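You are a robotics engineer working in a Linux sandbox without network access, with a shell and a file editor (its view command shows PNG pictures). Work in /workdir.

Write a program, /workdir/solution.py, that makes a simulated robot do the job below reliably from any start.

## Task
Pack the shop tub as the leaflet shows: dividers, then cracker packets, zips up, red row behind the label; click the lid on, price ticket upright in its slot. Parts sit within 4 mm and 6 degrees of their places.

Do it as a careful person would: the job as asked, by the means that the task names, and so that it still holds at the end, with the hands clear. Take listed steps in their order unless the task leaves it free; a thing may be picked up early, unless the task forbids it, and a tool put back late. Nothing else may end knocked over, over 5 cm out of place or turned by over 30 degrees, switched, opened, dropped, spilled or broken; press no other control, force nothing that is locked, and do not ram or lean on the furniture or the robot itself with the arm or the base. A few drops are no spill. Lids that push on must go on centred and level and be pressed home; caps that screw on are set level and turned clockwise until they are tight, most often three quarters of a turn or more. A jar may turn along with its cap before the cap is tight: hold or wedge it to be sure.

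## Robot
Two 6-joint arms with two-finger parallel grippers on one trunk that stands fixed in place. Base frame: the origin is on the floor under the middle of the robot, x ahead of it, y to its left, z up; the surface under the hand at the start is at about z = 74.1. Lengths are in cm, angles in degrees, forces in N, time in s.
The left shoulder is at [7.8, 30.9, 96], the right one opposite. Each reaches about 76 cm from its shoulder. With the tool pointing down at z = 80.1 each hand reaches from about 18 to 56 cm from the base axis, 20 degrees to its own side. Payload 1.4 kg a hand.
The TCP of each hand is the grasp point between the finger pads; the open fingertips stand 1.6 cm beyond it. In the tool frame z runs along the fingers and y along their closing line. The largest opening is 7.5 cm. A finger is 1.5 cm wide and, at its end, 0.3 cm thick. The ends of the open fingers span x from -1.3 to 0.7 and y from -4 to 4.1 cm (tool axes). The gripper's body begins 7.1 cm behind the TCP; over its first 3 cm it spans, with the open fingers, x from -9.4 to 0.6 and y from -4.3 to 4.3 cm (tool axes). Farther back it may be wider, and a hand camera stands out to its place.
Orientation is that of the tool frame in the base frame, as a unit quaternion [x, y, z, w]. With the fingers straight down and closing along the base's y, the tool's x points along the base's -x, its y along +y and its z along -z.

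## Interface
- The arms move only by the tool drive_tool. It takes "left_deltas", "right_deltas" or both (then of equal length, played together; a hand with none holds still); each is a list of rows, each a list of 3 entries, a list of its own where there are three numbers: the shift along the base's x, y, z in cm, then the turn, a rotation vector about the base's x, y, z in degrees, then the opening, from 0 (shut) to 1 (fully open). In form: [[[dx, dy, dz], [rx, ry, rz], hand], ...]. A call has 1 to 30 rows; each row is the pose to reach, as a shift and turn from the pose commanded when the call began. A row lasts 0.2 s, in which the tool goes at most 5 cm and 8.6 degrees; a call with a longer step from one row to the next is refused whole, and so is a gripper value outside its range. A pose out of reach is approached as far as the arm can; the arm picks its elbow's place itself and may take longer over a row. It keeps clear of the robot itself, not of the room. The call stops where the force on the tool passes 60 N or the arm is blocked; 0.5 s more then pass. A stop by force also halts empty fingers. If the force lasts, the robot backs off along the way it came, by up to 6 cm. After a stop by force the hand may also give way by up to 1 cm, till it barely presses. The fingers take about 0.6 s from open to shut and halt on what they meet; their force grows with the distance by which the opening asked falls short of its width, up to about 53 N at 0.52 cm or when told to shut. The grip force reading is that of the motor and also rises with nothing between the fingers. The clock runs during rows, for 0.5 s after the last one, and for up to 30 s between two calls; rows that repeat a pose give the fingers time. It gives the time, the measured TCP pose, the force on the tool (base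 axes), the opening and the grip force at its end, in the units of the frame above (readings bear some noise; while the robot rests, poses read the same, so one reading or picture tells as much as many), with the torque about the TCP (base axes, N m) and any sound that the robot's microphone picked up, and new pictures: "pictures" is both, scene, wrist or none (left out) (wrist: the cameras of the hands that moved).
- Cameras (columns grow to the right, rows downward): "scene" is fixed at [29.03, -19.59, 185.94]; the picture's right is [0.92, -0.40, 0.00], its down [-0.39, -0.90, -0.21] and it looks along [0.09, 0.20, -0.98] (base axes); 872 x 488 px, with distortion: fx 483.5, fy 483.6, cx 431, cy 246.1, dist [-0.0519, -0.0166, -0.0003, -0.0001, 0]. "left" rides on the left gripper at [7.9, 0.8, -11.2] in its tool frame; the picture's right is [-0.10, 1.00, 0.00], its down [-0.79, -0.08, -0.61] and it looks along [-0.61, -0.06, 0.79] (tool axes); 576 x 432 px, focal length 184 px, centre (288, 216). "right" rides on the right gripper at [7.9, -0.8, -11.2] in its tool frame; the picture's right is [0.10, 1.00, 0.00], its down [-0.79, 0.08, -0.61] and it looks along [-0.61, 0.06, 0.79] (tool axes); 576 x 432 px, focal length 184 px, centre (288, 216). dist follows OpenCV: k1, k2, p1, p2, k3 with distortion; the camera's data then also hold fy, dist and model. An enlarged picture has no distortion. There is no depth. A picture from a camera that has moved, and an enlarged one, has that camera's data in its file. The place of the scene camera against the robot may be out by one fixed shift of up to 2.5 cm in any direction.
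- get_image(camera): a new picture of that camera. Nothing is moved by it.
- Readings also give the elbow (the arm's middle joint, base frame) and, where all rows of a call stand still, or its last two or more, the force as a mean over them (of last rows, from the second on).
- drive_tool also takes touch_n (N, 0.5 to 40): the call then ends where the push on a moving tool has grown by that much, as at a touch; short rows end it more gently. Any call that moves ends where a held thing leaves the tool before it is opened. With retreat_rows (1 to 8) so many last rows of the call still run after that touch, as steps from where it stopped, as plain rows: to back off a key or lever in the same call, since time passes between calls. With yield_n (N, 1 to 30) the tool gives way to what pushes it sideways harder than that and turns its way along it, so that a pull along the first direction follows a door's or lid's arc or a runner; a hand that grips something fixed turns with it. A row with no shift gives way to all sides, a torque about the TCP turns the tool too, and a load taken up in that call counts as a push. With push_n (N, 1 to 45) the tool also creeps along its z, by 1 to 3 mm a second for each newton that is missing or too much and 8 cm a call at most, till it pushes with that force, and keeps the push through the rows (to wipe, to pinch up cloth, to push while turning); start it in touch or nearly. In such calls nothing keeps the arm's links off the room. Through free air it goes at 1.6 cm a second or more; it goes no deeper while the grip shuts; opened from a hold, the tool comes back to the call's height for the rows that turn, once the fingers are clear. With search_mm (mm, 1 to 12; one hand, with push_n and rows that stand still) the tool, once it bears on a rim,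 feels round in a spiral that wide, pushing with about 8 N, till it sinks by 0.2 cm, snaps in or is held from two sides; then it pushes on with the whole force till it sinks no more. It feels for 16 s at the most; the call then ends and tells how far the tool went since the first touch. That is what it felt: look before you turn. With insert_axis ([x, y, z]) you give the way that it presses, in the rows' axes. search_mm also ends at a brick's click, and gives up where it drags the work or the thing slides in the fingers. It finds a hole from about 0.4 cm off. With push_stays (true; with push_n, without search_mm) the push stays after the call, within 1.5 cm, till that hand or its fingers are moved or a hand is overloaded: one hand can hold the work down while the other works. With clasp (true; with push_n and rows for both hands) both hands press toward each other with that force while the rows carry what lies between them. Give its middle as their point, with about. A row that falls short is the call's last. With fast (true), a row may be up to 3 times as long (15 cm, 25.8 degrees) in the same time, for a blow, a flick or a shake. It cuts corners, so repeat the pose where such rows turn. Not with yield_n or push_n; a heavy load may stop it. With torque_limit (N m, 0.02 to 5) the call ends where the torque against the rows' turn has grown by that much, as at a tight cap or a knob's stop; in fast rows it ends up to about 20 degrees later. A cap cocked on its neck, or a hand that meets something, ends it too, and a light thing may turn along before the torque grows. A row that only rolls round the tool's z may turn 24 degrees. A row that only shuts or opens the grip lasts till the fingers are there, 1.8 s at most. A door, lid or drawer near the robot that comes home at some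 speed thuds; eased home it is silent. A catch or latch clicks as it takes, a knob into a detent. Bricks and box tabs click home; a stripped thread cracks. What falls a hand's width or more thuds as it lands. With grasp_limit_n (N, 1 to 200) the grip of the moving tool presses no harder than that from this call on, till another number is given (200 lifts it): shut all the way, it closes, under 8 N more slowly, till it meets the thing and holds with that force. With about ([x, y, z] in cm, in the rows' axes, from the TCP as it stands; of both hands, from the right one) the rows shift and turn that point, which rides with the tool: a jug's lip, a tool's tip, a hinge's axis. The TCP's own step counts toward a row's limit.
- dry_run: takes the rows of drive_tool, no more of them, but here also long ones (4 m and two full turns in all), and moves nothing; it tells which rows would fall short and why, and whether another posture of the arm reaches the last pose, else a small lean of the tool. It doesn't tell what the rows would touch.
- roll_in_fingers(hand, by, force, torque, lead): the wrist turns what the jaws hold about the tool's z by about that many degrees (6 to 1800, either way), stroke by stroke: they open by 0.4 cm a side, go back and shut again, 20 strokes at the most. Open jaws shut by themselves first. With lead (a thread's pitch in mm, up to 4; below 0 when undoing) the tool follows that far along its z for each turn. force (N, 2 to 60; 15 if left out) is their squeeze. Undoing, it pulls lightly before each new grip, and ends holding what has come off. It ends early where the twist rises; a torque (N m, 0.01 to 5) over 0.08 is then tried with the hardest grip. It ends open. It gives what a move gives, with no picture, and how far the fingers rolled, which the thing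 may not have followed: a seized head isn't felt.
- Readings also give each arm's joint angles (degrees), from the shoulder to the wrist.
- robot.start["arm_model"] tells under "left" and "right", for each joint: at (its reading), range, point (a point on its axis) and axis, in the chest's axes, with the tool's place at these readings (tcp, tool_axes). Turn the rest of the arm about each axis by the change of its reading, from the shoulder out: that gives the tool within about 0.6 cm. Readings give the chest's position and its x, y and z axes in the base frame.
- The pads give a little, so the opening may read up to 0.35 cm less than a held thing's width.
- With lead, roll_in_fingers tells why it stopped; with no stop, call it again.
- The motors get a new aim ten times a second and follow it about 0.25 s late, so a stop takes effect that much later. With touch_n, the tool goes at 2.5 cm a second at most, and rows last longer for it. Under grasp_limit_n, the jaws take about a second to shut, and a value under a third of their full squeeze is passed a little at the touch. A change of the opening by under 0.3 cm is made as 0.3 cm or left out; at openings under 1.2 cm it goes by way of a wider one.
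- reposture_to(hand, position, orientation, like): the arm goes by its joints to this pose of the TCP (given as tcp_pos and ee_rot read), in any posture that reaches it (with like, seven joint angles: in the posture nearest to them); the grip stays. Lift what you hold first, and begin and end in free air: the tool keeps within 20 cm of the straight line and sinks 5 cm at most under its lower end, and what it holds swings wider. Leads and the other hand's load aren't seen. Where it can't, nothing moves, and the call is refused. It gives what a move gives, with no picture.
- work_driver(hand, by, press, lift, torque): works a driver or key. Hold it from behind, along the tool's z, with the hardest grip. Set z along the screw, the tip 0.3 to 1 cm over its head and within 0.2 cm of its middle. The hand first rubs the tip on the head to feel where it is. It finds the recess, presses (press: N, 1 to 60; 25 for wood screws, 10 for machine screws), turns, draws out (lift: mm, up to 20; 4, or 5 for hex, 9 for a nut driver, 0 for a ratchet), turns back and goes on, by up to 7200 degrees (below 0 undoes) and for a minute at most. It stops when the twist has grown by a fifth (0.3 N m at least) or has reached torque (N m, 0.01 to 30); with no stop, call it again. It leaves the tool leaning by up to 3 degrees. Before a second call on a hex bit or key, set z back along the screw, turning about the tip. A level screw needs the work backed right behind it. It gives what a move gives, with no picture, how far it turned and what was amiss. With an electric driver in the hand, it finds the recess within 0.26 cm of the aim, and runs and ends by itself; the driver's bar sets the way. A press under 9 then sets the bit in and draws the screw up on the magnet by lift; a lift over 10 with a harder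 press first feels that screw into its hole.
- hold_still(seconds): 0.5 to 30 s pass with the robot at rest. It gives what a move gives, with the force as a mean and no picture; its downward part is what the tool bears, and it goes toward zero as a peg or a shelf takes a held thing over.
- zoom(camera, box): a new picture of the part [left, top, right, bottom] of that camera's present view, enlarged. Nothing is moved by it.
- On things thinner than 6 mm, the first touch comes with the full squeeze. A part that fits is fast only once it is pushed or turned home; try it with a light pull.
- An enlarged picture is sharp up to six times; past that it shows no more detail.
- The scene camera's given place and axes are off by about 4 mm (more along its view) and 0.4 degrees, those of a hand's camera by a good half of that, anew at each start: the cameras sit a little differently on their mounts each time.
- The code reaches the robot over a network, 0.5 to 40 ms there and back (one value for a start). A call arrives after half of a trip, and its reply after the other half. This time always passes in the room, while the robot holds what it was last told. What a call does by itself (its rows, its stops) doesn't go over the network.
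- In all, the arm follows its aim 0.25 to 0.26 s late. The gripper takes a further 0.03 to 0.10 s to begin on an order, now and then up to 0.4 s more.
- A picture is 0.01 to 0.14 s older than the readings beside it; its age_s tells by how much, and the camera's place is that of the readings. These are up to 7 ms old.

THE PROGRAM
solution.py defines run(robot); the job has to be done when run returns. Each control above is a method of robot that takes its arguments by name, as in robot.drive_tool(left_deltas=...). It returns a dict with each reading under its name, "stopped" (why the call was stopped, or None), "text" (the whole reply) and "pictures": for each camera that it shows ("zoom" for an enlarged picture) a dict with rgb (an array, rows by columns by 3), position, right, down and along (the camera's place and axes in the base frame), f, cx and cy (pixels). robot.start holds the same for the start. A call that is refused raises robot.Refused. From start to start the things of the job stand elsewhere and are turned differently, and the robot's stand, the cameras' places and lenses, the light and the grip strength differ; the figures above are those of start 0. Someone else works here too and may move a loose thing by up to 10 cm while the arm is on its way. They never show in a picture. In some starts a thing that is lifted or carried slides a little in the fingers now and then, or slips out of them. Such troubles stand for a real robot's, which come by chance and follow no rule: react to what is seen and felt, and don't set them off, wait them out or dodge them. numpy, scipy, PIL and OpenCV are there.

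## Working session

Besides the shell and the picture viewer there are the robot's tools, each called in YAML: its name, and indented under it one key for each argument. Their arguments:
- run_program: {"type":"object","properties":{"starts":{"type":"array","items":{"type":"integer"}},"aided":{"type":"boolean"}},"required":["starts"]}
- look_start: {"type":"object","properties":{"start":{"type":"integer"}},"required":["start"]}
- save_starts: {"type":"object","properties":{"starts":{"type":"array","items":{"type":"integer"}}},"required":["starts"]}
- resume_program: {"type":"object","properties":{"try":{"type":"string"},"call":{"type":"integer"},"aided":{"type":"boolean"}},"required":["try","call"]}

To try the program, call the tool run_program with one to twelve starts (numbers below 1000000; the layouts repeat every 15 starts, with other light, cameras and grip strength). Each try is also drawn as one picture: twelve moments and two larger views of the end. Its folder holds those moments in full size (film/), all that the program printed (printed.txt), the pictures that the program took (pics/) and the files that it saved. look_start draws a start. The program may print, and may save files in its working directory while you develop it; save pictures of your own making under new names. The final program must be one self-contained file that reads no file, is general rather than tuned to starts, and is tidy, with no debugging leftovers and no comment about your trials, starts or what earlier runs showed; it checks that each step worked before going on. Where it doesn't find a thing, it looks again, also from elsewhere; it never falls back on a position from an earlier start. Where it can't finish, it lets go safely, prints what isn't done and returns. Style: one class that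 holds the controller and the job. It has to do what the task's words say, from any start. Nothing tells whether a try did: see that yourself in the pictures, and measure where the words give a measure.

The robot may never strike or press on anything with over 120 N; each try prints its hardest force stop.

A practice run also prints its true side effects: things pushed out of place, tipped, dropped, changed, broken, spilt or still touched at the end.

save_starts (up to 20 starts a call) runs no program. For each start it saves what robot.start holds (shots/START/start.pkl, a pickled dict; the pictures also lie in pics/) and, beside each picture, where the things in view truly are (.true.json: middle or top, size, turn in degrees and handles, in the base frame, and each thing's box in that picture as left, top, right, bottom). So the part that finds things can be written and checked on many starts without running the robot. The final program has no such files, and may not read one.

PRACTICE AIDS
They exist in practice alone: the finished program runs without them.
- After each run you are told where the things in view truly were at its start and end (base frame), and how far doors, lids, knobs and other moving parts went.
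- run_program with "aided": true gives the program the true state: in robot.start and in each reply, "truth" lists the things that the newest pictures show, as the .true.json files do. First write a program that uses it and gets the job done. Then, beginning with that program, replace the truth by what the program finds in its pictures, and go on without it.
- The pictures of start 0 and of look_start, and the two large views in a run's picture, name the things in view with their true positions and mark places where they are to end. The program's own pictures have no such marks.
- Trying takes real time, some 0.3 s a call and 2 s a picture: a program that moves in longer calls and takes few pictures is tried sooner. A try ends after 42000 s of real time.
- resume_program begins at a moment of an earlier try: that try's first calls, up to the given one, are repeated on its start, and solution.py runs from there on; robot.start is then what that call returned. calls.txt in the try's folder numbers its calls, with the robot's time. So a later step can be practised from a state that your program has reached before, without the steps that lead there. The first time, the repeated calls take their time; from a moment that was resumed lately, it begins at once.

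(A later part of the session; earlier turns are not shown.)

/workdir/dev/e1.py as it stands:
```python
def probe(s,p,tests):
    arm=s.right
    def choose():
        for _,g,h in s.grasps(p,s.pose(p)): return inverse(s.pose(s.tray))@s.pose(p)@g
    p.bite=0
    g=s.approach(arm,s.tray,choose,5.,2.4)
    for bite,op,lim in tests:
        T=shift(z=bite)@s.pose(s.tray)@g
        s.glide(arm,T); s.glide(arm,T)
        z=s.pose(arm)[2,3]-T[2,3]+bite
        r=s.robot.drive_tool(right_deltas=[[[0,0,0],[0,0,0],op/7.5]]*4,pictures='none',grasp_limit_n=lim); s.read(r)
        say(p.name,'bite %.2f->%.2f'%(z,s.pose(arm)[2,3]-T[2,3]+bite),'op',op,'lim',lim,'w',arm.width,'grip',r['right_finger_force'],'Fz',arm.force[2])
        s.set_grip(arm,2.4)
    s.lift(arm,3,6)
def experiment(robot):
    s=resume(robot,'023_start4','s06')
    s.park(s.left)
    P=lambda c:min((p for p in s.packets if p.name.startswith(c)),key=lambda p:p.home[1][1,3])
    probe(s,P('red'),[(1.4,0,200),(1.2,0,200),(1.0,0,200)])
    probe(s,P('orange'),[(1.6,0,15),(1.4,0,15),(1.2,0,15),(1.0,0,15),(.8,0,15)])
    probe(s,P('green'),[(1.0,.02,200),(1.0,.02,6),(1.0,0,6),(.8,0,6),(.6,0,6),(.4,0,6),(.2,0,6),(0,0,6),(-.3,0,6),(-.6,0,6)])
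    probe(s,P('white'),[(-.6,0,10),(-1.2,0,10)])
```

View /workdir/dev/a.png

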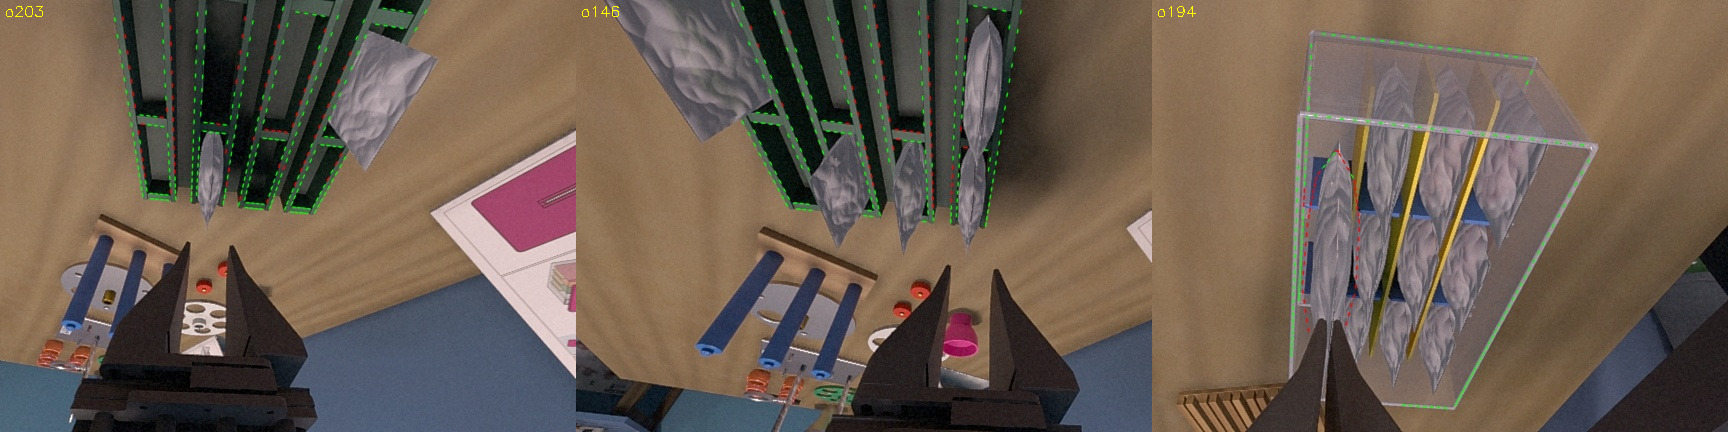

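```bash
cd /workdir && ls && wc -l src/*.py dev/hook.py && cat build.sh && cat src/e_job.py
```

```text
build.sh
dev
pics
runs
shots
solution.py
src
start0
  127 src/a_geo.py
  149 src/b_shapes.py
  165 src/c_vision.py
  392 src/d_core.py
  528 src/e_job.py
   16 src/z_end.py
   97 dev/hook.py
 1474 total
#!/bin/sh
# ./build.sh        -> final program;  ./build.sh dev/e1.py -> with dev hooks
cd /workdir
if [ -n "$1" ]; then cat src/*.py dev/hook.py "$1" > solution.py; else cat src/*.py > solution.py; fi
python3 -m pyflakes solution.py 2>/dev/null | head; python3 -c "import ast;ast.parse(open('solution.py').read())"

    # ------------------------------------------------------------ survey

    def prepare_job(self):
        def upright(length, width, height):
            return -length, length, -width, width, 0, height

        def plate(name, shape, length, height):
            return self.new_thing(name, shape, upright(length, PLATE.half, height), arm=self.left, bite=-.3,
                                  opening=2.1, release=1.2, squeeze=200, rolls=9)

        self.tub = self.new_thing('tub', tub_model(), upright(TUB.length, TUB.width, TUB.height), enough=.55)
        self.rack = self.new_thing('rack', rack_model(), (-RACK.length, RACK.length, -8.4, 5.9, 0, RACK.height),
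                                   [(0, RACK.pitch), (1.5, 0)], enough=.45)
        self.tray = self.new_thing('tray', tray_model(), upright(10.45, 8.85, TRAY.height),
                                   [(0, TRAY.row), (TRAY.pitch, 0)], enough=.5)
        self.lid = self.new_thing('lid', lid_model(), upright(LID.length, LID.width, LID.top), arm=self.left,
                                  bite=-.1, opening=3., release=3., squeeze=200, rolls=21)
        self.ticket = plate('ticket', ticket_model(), TICKET.width, TICKET.height)
        self.shorts = [plate('short divider', short_model(), PLATE.short, PLATE.height) for _ in range(2)]
        self.longs = [plate('long divider', long_model(), PLATE.long, PLATE.height) for _ in range(3)]
        self.packets = [self.new_thing('packet', packet_model(), upright(PACKET.width, PACKET.half, PACKET.height),
                                       enough=.4, arm=self.right, bite=1., opening=2.4, release=1., squeeze=12,
                                       rolls=6) for _ in range(12)]
        for slot, part in enumerate([self.ticket, *self.shorts, *self.longs], -3):
            part.home = self.rack, shift(0, slot * RACK.pitch, RACK.foot)
            self.assume(part, *part.home, sigmas(.05, .3))
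        for k, part in enumerate(self.packets):
            part.home = self.tray, shift((k % 3 - 1) * TRAY.pitch, (k // 3 - 1.5) * TRAY.row, TRAY.foot)
            part.settled = False
            self.assume(part, *part.home, sigmas(.1, 1.))
        for thing in (self.tub, self.rack, self.tray, self.lid):
            self.assume_standing(thing, shift(-100, 0))
            thing.origin = None
        self.tints, self.site = [], None

    def other(self, arm):
        return self.left if arm is self.right else self.right

    def parts_of(self, stand):
        return [part for part in self.things if part.parent is stand]

    def near(self, thing, pose, length, angle):
        return (np.abs(untwist(inverse(pose) @ self.pose(thing))) < sigmas(length, angle)).all()

    def park(self, arm):
        """Takes a hand out of the other's way, to where its camera overlooks the packing place."""
        post = shift(28, 25 * arm.side, 106) @ tool(-34 * arm.side, 42)
        if np.linalg.norm(self.pose(arm)[:3, 3] - post[:3, 3]) > 3:
            self.travel(arm, post, None if self.carried(arm) else 1.2)

    def discover(self, arm, thing, middle, extent, yaws=np.arange(-145, -34, 6.)):
        """Finds a thing somewhere round middle, from one lookout after another."""
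        for aside, yaw, pitch, distance in ((0, 0, 20, 42), (8, 20, 25, 38), (-8, -20, 25, 38), (0, 0, 40, 42)):
            point = np.array([middle[0] - 3, middle[1] + aside, ORIGIN[2]])
            poses = (self.vantage(arm, point, self.bearing(arm, point) / 2 + yaw, pitch + more, 0, distance + more / 2)
                     for more in range(0, 31, 5))
            pose = next((pose for pose in poses if self.height(pose) > 17 and self.reaches(arm, pose)), None)
            if pose is not None:
                self.travel(arm, pose, None if self.carried(arm) else OPEN)
                if self.find(arm, thing, middle, extent, yaws):
                    return
        raise Setback('the %s was not found' % thing.name)

    def overlook(self, arm, thing, yaw, pitch, roll, distance):
        """Takes a camera over a thing, from the side that yaw gives, leaning as the reach asks."""
        point = apply(self.pose(thing), (0, -1, 3))
        bearing = self.bearing(arm, point)
        poses = (self.vantage(arm, point, bearing + yaw, pitch + more * np.cos(yaw * DEG),
                              roll - more * np.sin(yaw * DEG), distance + more / 4) for more in range(0, 31, 5))
        pose = next((pose for pose in poses if self.height(pose) > 15 and self.reaches(arm, pose)), None)
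        if pose is not None:
            self.travel(arm, pose)
        return pose is not None

    def calibrate(self, arm, thing):
        """Looks at a thing from several sides, which brings out the arm's hidden errors."""
        for side in ((0, 25, 0, 30), (60, 10, -15, 27), (0, 5, 15, 28), (-65, 10, 20, 28), (-20, 35, -15, 36)):
            if self.overlook(arm, thing, *side):
                self.locate(arm, thing)

    def sample_tints(self, view):
        """The colour that shines through each packet's shoulder, and on how many px it shows."""
        u, w = np.mgrid[-1.6:1.7:.15, 5.4:7.3:.15].reshape(2, -1)
        picture, samples = np.log(cv2.GaussianBlur(view.rgb, (0, 0), 1.5) + 5), np.zeros((12, 3))
        for sample, packet in zip(samples, self.packets):
            pose = inverse(self.eye(view.arm)) @ self.pose(packet)
            eye = inverse(pose)[:3, 3] - (0, 0, 6.5)
            points = apply(pose, np.c_[u, np.sign(eye[1]) * np.minimum((8.3 - w) / 2.4, .9), w])
            spots = project(view, points)
            clear = ((spots > 2) & (spots < np.array(picture.shape[1::-1]) - 3)).all(1)
            self.cover(view, packet)
            for cover, blocks in view.covers:
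                clear &= ~hidden(apply(inverse(cover), points), inverse(cover)[:3, 3], blocks + (-.2, .2))
            if clear.sum() > 20:
                red, green, blue = picture[tuple(spots[clear].round().astype(int).T[::-1])].T
                facing = max(abs(eye[1]) / np.linalg.norm(eye) - .15, 0)
                sample[:] = np.mean(red - green), np.mean(blue - green), clear.mean() * facing
        self.tints.append(samples)

    def sort_packets(self):
        """Tells the packets' colours, three of each, from as many looks as it takes to be sure."""
        arm, names = self.right, np.repeat(list(COLOURS), 3)
        wanted = np.array([COLOURS[name] for name in names])
        wanted -= wanted.mean(0)
        for count, (yaw, pitch, distance) in enumerate(((0, 25, 34), (-20, 15, 32), (20, 35, 36), (25, 15, 30),
                                                        (-25, 30, 34), (0, 40, 38))):
            facing = heading(self.pose(self.tray)) + 90 - self.bearing(arm, self.pose(self.tray)[:3, 3])
            if self.overlook(arm, self.tray, facing + yaw, pitch, 0, distance):
                self.locate(arm, self.tray)
                self.sample_tints(self.photograph(arm, np.vstack([apply(self.pose(p), (0, 0, 7)) for p in self.packets]), 3.))
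            if len(self.tints) < 3:
                continue
            samples, tints = np.array(self.tints)[..., :2], np.zeros((12, 2))
            weights = np.array(self.tints)[..., 2:] + 1e-6
            for _ in range(8):
                casts = ((samples - tints) * weights).sum(1, keepdims=True) / weights.sum(1, keepdims=True)
                tints = ((samples - casts) * weights).sum(0) / weights.sum(0)
            tints = (tints - tints.mean(0)) * wanted.std() / tints.std(0).mean()
            costs = np.linalg.norm(tints[:, None] - wanted, axis=2)
            chosen = linear_sum_assignment(costs ** 2)[1]
            for packet, name in zip(self.packets, names[chosen]):
                packet.name = name + ' packet'
            self.debug('TINTS', ''.join(n[0] for n in names[chosen]), (tints * 100).round(1).tolist(), weights.sum(0).ravel())
            if (names[costs.argmin(1)] == names[chosen]).all() and weights.sum(0).min() > .2:
                return

    def survey(self):
        for arm in self.arms:
            self.park(arm)
        self.discover(self.right, self.tray, (50, -27), (14, 22))
        self.calibrate(self.right, self.tray)
        self.sort_packets()
        self.discover(self.right, self.tub, (55, 0), (12, 20))
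        self.park(self.right)
        self.discover(self.left, self.rack, (50, 32), (16, 24))
        self.calibrate(self.left, self.rack)
        self.discover(self.left, self.lid, (70, 35), (17, 21))
        self.discover(self.left, self.tub, (55, 0), (12, 20))

    def locate(self, arm, thing, *beside):
        """Looks at a standing thing again, and at those beside; searches for it if it is no longer where it was."""
        view = self.photograph(arm, self.extent(thing, *beside))
        if self.track(view, thing):
            for other in beside:
                self.track(view, other)
            return
        pose = self.pose(thing)
        around = pose[:2, 3], (12, 12), heading(pose) + SWING
        if not self.find(arm, thing, *around):
            self.discover(arm, thing, *around)

    # ------------------------------------------------------------ shifting things on the table

    def approach(self, arm, stand, choose, rise, opening):
        """Hovers over the grasp that choose() gives in the frame of stand, until a look confirms it."""
        for _ in range(5):
            grasp = choose()
            if grasp is None:
                raise OutOfReach('the %s is out of reach' % stand.name)
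            before = self.pose(stand) @ grasp
            self.travel(arm, self.above(arm, before, rise), opening)
            hover = self.pose(arm)
            self.locate(arm, stand)
            moved = untwist(inverse(before) @ self.pose(stand) @ grasp) / sigmas(1, 6)
            stayed = np.linalg.norm(self.pose(arm)[:3, 3] - hover[:3, 3]) < 1.5
            if np.linalg.norm(moved) < 1 and stayed and self.reaches(arm, self.pose(stand) @ grasp):
                return grasp
        raise Setback('the %s does not stay in its place' % stand.name)

    def descend(self, arm, target, touch=12):
        """Comes down on a pose from straight above; returns by how much it was stopped short."""
        over = shift(z=2.5) @ target
        self.glide(arm, over if self.reaches(arm, over) else self.above(arm, target, 2.5))
        self.glide(arm, target, touch_n=touch)
        if self.pose(arm)[2, 3] < target[2, 3] - .15:
            self.glide(arm, target)
        return self.pose(arm)[2, 3] - target[2, 3]

    def berth(self, stand, *poses):
        """How far a stand would stay from the other things on its way through the poses."""
        points = box_points(stand.hull)
        way = [blend(a, b, part) for a, b in zip(poses, poses[1:]) for part in np.linspace(.15, 1, 7)] or poses
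        return self.room(np.vstack([apply(pose, points) for pose in way]), stand, *self.parts_of(stand))

    def first_grip(self, arm, stand, grasps, opening, *poses):
        """The first grasp that the arm reaches with the stand at each pose, clear of the other things."""
        probes = self.probes(arm, opening)
        for grasp in grasps:
            if (all(self.reaches(arm, pose @ grasp, shift(z=1.5) @ pose @ grasp) for pose in poses)
                    and self.headroom(apply(poses[0] @ grasp, probes), stand) > .15):
                return grasp
        return None

    def slide(self, arm, stand, goal, grasps, opening):
        """Takes a stand by a wall and slides it to goal, round whatever is in the way."""
        self.park(self.other(arm))
        grasp = self.approach(arm, stand, lambda: self.first_grip(arm, stand, grasps, opening, self.pose(stand), goal),
                              max(12 - grasps[0][2, 3], 5), opening)
        start = self.pose(stand)
        if self.descend(arm, start @ grasp) > .5:
            self.lift(arm, 3, 7)
            return
        detours = [blend(start, goal, .5)] + [shift(x, y) @ blend(start, goal, part) for part in (0, .5)
                                               for x in (-3, -7) for y in (0, -3, 3)]
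        detour = max((pose for pose in detours if self.reaches(arm, pose @ grasp)),
                     key=lambda pose: min(self.berth(stand, start, pose, goal), 1.5), default=start)
        self.set_grip(arm, 0, grasp_limit_n=30)
        with suppress(Slipped):
            self.glide(arm, *(shift(z=.3) @ pose @ grasp for pose in (start, detour, goal)), goal @ grasp, pace=1.)
        self.set_grip(arm, opening)
        self.assume_standing(stand, self.pose(arm) @ inverse(grasp), 1., 6.)
        self.lift(arm, 3, 9)
        self.locate(arm, stand)

    def fetch_tub(self):
        """Brings the tub to a place where both hands reach all of it."""
        tub = self.tub
        if self.site is None:
            self.site = max((self.pose(None) @ shift(x, y) @ turn(W, -90) for x in (37, 35.5, 34) for y in (-1, 1, -3)),
                            key=lambda pose: min(self.berth(tub, pose), 3.5))
        for _ in range(4):
            if self.near(tub, self.site, 1.5, 7):
                return
            depth = -.3 if any(part.arm is self.right for part in self.parts_of(tub)) else .7
            options = []
            for arm in self.arms:
                grasps = [shift(-arm.side * (TUB.length - .1), v, TUB.height - depth) @ tool(90, pitch)
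                          for pitch in range(15, 51, 5) for v in (0, -TUB.row)]
                if self.lid.parent is tub:
                    grasps = [shift(z=LID.seat + LID.top) @ tool(flip, pitch) for pitch in (15, 30) for flip in (0, 180)]
                grasp = self.first_grip(arm, tub, grasps, 2.6, shift(1.) @ self.pose(tub), self.site)
                if grasp is not None and not self.carried(arm):
                    options.append((grasp[2, 2], arm, grasps))
            if not options:
                raise Setback('the tub is out of reach')
            _, arm, grasps = min(options, key=lambda option: option[0])
            with suppress(OutOfReach):
                self.slide(arm, tub, self.site, grasps, 2.6)
                self.locate(self.other(arm), tub)
        raise Setback('the tub could not be brought to the packing place')

    def slide_tray(self, goal):
        """Slides the tray by the front wall of an empty pocket."""
        pockets = [packet.home[1] for packet in self.packets if packet.parent is not self.tray]
        grasps = [pocket @ shift(u, -1.38, TRAY.height - TRAY.foot - .2) @ tool(flip, pitch)
                  for pocket in pockets for flip, u in ((180, 1.5), (0, -1.5), (0, 0)) for pitch in (15, 25)]
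        self.slide(self.right, self.tray, goal, grasps, 1.8)

    def bring_tray(self):
        """Slides the tray as little as it takes to have all its packets within reach."""
        tray, arm = self.tray, self.right
        start = self.pose(tray)
        tray.origin = start if tray.origin is None else tray.origin
        tops = [packet.home[1] @ shift(z=PACKET.height + 2.5) for packet in self.parts_of(tray)]

        def fault(way):
            pose = shift(*way) @ start
            far = sum(not any(self.reaches(arm, pose @ top @ tool(flip, 15)) for flip in (180, 0)) for top in tops)
            return 10 * far + 100 * (self.berth(tray, start, pose) < 1.5) + np.hypot(way[0], 1.5 * way[1])

        self.slide_tray(shift(*min(((x, y) for x in range(-12, 1, 2) for y in range(-10, 5, 2)), key=fault)) @ start)

    def drag(self, arm, thing, spot, way):
        """Draws a flat thing over the table with the shut fingertips pressed on a spot of it."""
        def choose():
            pose = self.pose(thing)
            point = apply(pose, spot)
            for tilt in range(0, 56, 5):
                lean = turn(W, self.bearing(arm, point)) @ turn(V, -tilt) @ tool(-90 * arm.side, 15)
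                hand = shift(*(point - 1.6 * lean[:3, 2])) @ lean
                if self.reaches(arm, shift(z=2) @ hand, shift(z=-1) @ hand, shift(*way) @ hand):
                    return inverse(pose) @ hand
            return None

        grasp = self.approach(arm, thing, choose, 5., 0.)
        self.descend(arm, shift(z=-.6) @ self.pose(thing) @ grasp, 5)
        start = self.pose(arm)
        self.glide(arm, shift(*way) @ start, pace=.8, wait=6, push_n=6, insert_axis=[0, 0, -1])
        self.assume_standing(thing, shift(*(self.pose(arm) - start)[:2, 3]) @ self.pose(thing), 1.2, 7.)
        self.lift(arm, 2, 7)
        self.locate(arm, thing)

    def drag_rack(self, goal):
        for _ in range(4):
            way = (goal - self.pose(self.rack))[:3, 3] * (1, 1, 0)
            if np.linalg.norm(way) < 1.5:
                return
            self.drag(self.left, self.rack, (0, 0, RACK.height), way * min(1, 9 / np.linalg.norm(way)))

    def bring_lid(self):
        """Draws the lid in until its ridge can be taken, and the rack too where that is in the way."""
        lid, arm = self.lid, self.left
        for _ in range(8):
            pose = self.pose(lid)
            inward = -turn(W, self.bearing(arm, pose[:3, 3]))[:3, 0]
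            ways = np.arange(0, 26.)
            rolls = [self.least_roll(lid, shift(*way * inward) @ pose) for way in ways]
            free = next((way - 1 for way in ways[1:] if self.berth(lid, shift(*way * inward) @ pose) < 1.2), ways[-1])
            enough, easy = (next((way for way, roll in zip(ways, rolls) if roll <= most), ways[-1])
                            for most in (lid.rolls - 3, 6))
            if rolls[0] <= 9 or (rolls[0] <= lid.rolls and free < 3):
                return
            if free < enough:
                self.rack.origin = self.pose(self.rack) if self.rack.origin is None else self.rack.origin
                self.drag_rack(shift(*min(easy - free + 1, 12) * inward) @ self.pose(self.rack))
            else:
                spot = np.clip(pose[:3, :3].T @ inward * 4.5, (-8, -5, 0), (8, 5, 0)) + LID.height * W
                self.drag(arm, lid, spot, min(easy, free, 9) * inward)
        raise Setback('the lid could not be drawn within reach')

    # ------------------------------------------------------------ taking and setting parts

    def grasps(self, part, pose):
        """The reachable grasps on the top of a part at this pose, those with the least roll first."""
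        arm, top = part.arm, shift(z=part.hull[2, 1] + part.bite)
        for roll in range(0, part.rolls + 1, 3):
            for flip in (0, 180)[::arm.side]:
                outward = np.sign((pose @ tool(flip))[:2, 1] @ turn(W, self.bearing(arm, pose[:3, 3]))[:2, 0])
                for pitch in (15, 20, 25, 10):
                    grasp = top @ tool(flip, pitch, outward * roll)
                    if self.reaches(arm, pose @ grasp, shift(z=2) @ pose @ grasp):
                        yield roll, grasp, top @ tool(flip, pitch)

    def least_roll(self, part, pose):
        return next(self.grasps(part, pose), (90,))[0]

    def facing(self, part, pose, grasp):
        """The way round, of the two that look alike, in which the arm can hold a part at this pose."""
        return next((half for half in (np.eye(4), turn(W, 180)) if self.reaches(part.arm, pose @ half @ grasp)), None)

    def take(self, part, hover):
        """Takes a part by its top, in a way that lets the arm bring it to hover in the tub's frame."""
        arm, stand = part.arm, part.parent or part

        def choose():
            for _, grasp, held in self.grasps(part, self.pose(part)):
                if self.facing(part, shift(.7) @ self.pose(self.tub) @ hover, held) is not None:
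                    part.grasp = held
                    return inverse(self.pose(stand)) @ self.pose(part) @ grasp
            return None

        self.park(self.other(arm))
        grasp = self.approach(arm, stand, choose, 5., part.opening)
        part.source = self.pose(part)
        if self.descend(arm, self.pose(stand) @ grasp) < .45:
            self.set_grip(arm, 0, grasp_limit_n=part.squeeze)
            if arm.width > EMPTY:
                part.settled = False
                self.assume(part, arm, inverse(part.grasp), np.zeros(6))
                self.loosen(part, sigmas((.25, .05, .25), (.7, 2., .7)), part.grasp[:3, 3])
                self.lift(arm, 3, 7)
                return True
            self.set_grip(arm, part.opening)
        self.lift(arm, 3, 6)
        return False

    def miss(self, part, goal):
        """How far a part is from goal in the tub's frame: at its foot, or at its middle once it is let go."""
        middle = shift(z=part.hull[2, 1] / 2 * (part.parent is self.tub))
        return np.abs(untwist(inverse(self.pose(self.tub) @ goal @ middle) @ self.pose(part) @ middle))

    def inspect(self, part):
        """Looks at a part and the tub with both cameras; tells whether either showed the part."""
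        seen = False
        for eye in (self.other(part.arm), part.arm):
            view = self.photograph(eye, self.extent(self.tub, part), 1.)
            self.track(view, self.tub)
            if part.arm is self.left or self.height(self.pose(part)) > TUB.height - 1:
                seen |= self.track(view, part)
        return seen

    def bring(self, part, goal, **options):
        return self.glide(part.arm, self.pose(self.tub) @ goal @ inverse(self.in_hand(part)), **options)

    def carry(self, part, place, rise):
        """Takes a part and carries it to rise above its place; returns the place as the part faces."""
        arm, tub = part.arm, self.tub
        for _ in range(6):
            if part.parent is not arm and not self.take(part, shift(z=rise) @ place):
                continue
            before = self.pose(tub)
            half = self.facing(part, before @ shift(z=rise) @ place, inverse(self.in_hand(part)))
            if half is not None:
                self.travel(arm, before @ shift(z=rise) @ place @ half @ inverse(self.in_hand(part)))
            self.locate(self.other(arm), tub, part)
            if half is not None and np.linalg.norm((self.pose(tub) - before)[:2, 3]) < 1.5:
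                return place @ half
            self.fetch_tub()
        raise Setback('the %s could not be taken' % part.name)

    def lower(self, part, place, stages, slack):
        """Lowers a held part, setting it straight at each (rise, tolerance); tells whether it got to its place."""
        for rise, tolerance in stages:
            for _ in range(4):
                self.bring(part, shift(z=rise) @ place, touch_n=8)
                self.inspect(part)
                miss = self.miss(part, shift(z=rise) @ place)
                if (miss < tolerance).all() or miss[2] > .7:
                    break
            if part.arm.width < EMPTY:
                raise Slipped('the %s is not in the hand' % part.name)
            if miss[2] > .7:
                return False
        self.bring(part, place, touch_n=8, pace=.4)
        return (self.miss(part, place) < slack).all()

    def let_go(self, part, place):
        arm = part.arm
        self.relax(arm)
        self.set_grip(arm, part.release)
        self.assume(part, self.tub, place, sigmas((.15, .1, .3), (1.5, 2, 1)))
        self.lift(arm, 5, 8)

    def insert(self, part, place, stages, slack, fasten=lambda: True):
        """Sets a part into its place in the tub's frame; where it is stopped, it tries a little aside."""
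        rise = stages[0][0]
        for aside in ((0, 0), (0, 0), (.15, 0), (-.15, 0), (0, .15), (0, -.15)):
            goal = self.carry(part, place, rise)
            if self.lower(part, goal @ shift(*aside), stages, slack) and fasten():
                self.let_go(part, goal)
                self.inspect(part)
                if (self.miss(part, goal) < slack).all():
                    return
            else:
                self.relax(part.arm)
                self.bring(part, shift(z=rise) @ goal)
        raise Setback('the %s does not go into its place' % part.name)

    # ------------------------------------------------------------ the job

    def set_divider(self, plate, place):
        stages = [(TUB.height + .5, sigmas((.12, .2, .4), (2, 1.2, 1.5))),
                  (PLATE.height + .7, sigmas((.1, .1, .4), (2, 1, 1.))), (.6, sigmas((.3, .25, .4), (3, 2, 2)))]
        self.insert(plate, place, stages, sigmas((.35, .35, .3), (5, 2.5, 3)))

    def set_packet(self, row, place):
        waiting = [packet for packet in self.packets if packet.name.startswith(row) and packet.parent is not self.tub]
        packet = min(waiting, key=lambda packet: (packet.parent is self.tray, packet.home[1][1, 3]))
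        if packet.parent is self.tray and self.least_roll(packet, shift(.5) @ self.pose(packet)) > packet.rolls:
            self.bring_tray()
        stages = [(TUB.height + .5, sigmas((.17, .2, .5), (2, 2, 3))), (.8, sigmas((.4, .4, .5), (3, 3, 4)))]
        self.insert(packet, place, stages, sigmas((.4, .4, .4), (5, 5, 6)))

    def click(self):
        """Presses the lid harder and harder until it is heard to snap on."""
        for force in (15, 25, 35, 45, 45):
            if 'snap' not in self.heard:
                self.press(self.left, force, 12)
        return 'snap' in self.heard

    def close_lid(self):
        lid, tub = self.lid, self.tub
        if lid.parent is None:
            self.park(self.right)
            self.discover(self.left, lid, self.pose(lid)[:2, 3], (12, 12), heading(self.pose(lid)) + SWING)
            self.bring_lid()
        self.heard = ''
        stages = [(2.5, sigmas((.2, .2, .5), (1.5, 1.5, 1.5))), (.9, sigmas((.1, .1, .25), (.8, .6, .5)))]
        self.insert(lid, shift(z=LID.seat), stages, sigmas((.7, .7, .4), (5, 5, 3)), self.click)
        self.things = [thing for thing in self.things if thing is not lid]
        tub.shape, tub.hull[2, 1] = placed(lid.shape, shift(z=LID.seat)), LID.seat + LID.top
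        self.loosen(tub, sigmas((.2, .2, .12), (.1, .1, .5)))

    def set_ticket(self):
        depth = LID.top - LID.floor
        stages = [(depth + 1.2, sigmas((.2, .2, .4), (2, 1.5, 1.5))), (depth + .4, sigmas((.07, .1, .2), (2, 1, .8))),
                  (.4, sigmas((.3, .25, .4), (3, 3, 3)))]
        self.insert(self.ticket, shift(z=LID.seat + LID.floor), stages, sigmas((.35, .35, .35), (5, 4, 4)))

    def put_back(self, stand, move):
        for _ in range(3):
            if stand.origin is None or self.near(stand, stand.origin, 2, 15):
                return
            move(stand.origin)
        raise Setback('the %s is not back in its place' % stand.name)

    def steps(self):
        floor = shift(z=TUB.floor)
        yield 'finding the things', self.survey
        yield 'fetching the tub', self.fetch_tub
        for plate, u in zip(self.shorts, (TUB.groove, -TUB.groove)):
            yield 'short divider', partial(self.set_divider, plate, floor @ shift(u) @ turn(W, 90))
        for plate, v in zip(self.longs, (TUB.row, 0, -TUB.row)):
            yield 'long divider', partial(self.set_divider, plate, floor @ shift(0, v))
        for row, colour in enumerate(COLOURS):
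            for u in (TUB.cell, 0, -TUB.cell):
                yield colour + ' packet', partial(self.set_packet, colour, floor @ shift(u, (row - 1.5) * TUB.row))
        yield 'tray back in its place', partial(self.put_back, self.tray, self.slide_tray)
        yield 'lid', self.close_lid
        yield 'ticket', self.set_ticket
        yield 'rack back in its place', partial(self.put_back, self.rack, self.drag_rack)
        for arm in self.arms:
            yield arm.name + ' hand clear', partial(self.park, arm)

    def attempt(self, step):
        """Does a step, afresh after a setback; returns the last setback if it never worked."""
        for _ in range(3):
            try:
                return step()
            except (Setback, self.robot.Refused) as trouble:
                setback = trouble
        return setback

    def give_up(self):
        """Sets down what the hands hold where it was taken, and takes them clear."""
        for arm in self.arms:
            part = self.carried(arm)
            with suppress(Setback, self.robot.Refused):
                self.lift(arm, 5, 10)
                if part is not None:
                    target = part.source @ inverse(self.in_hand(part))
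                    self.travel(arm, self.above(arm, target, 6))
                    self.descend(arm, target, 6)
                    self.set_grip(arm, part.opening)
                    self.things = [thing for thing in self.things if thing is not part]
                    self.lift(arm, 3, 8)
                self.park(arm)

    def work(self):
        steps = list(self.steps())
        for count, (_, step) in enumerate(steps):
            setback = self.attempt(step)
            if setback is not None:
                self.give_up()
                print('Stopped: %s. Not done: %s.' % (setback, ', '.join(name for name, _ in steps[count:])))
                return
        print('The tub is packed, its lid is on and the ticket stands in its slot.')
```

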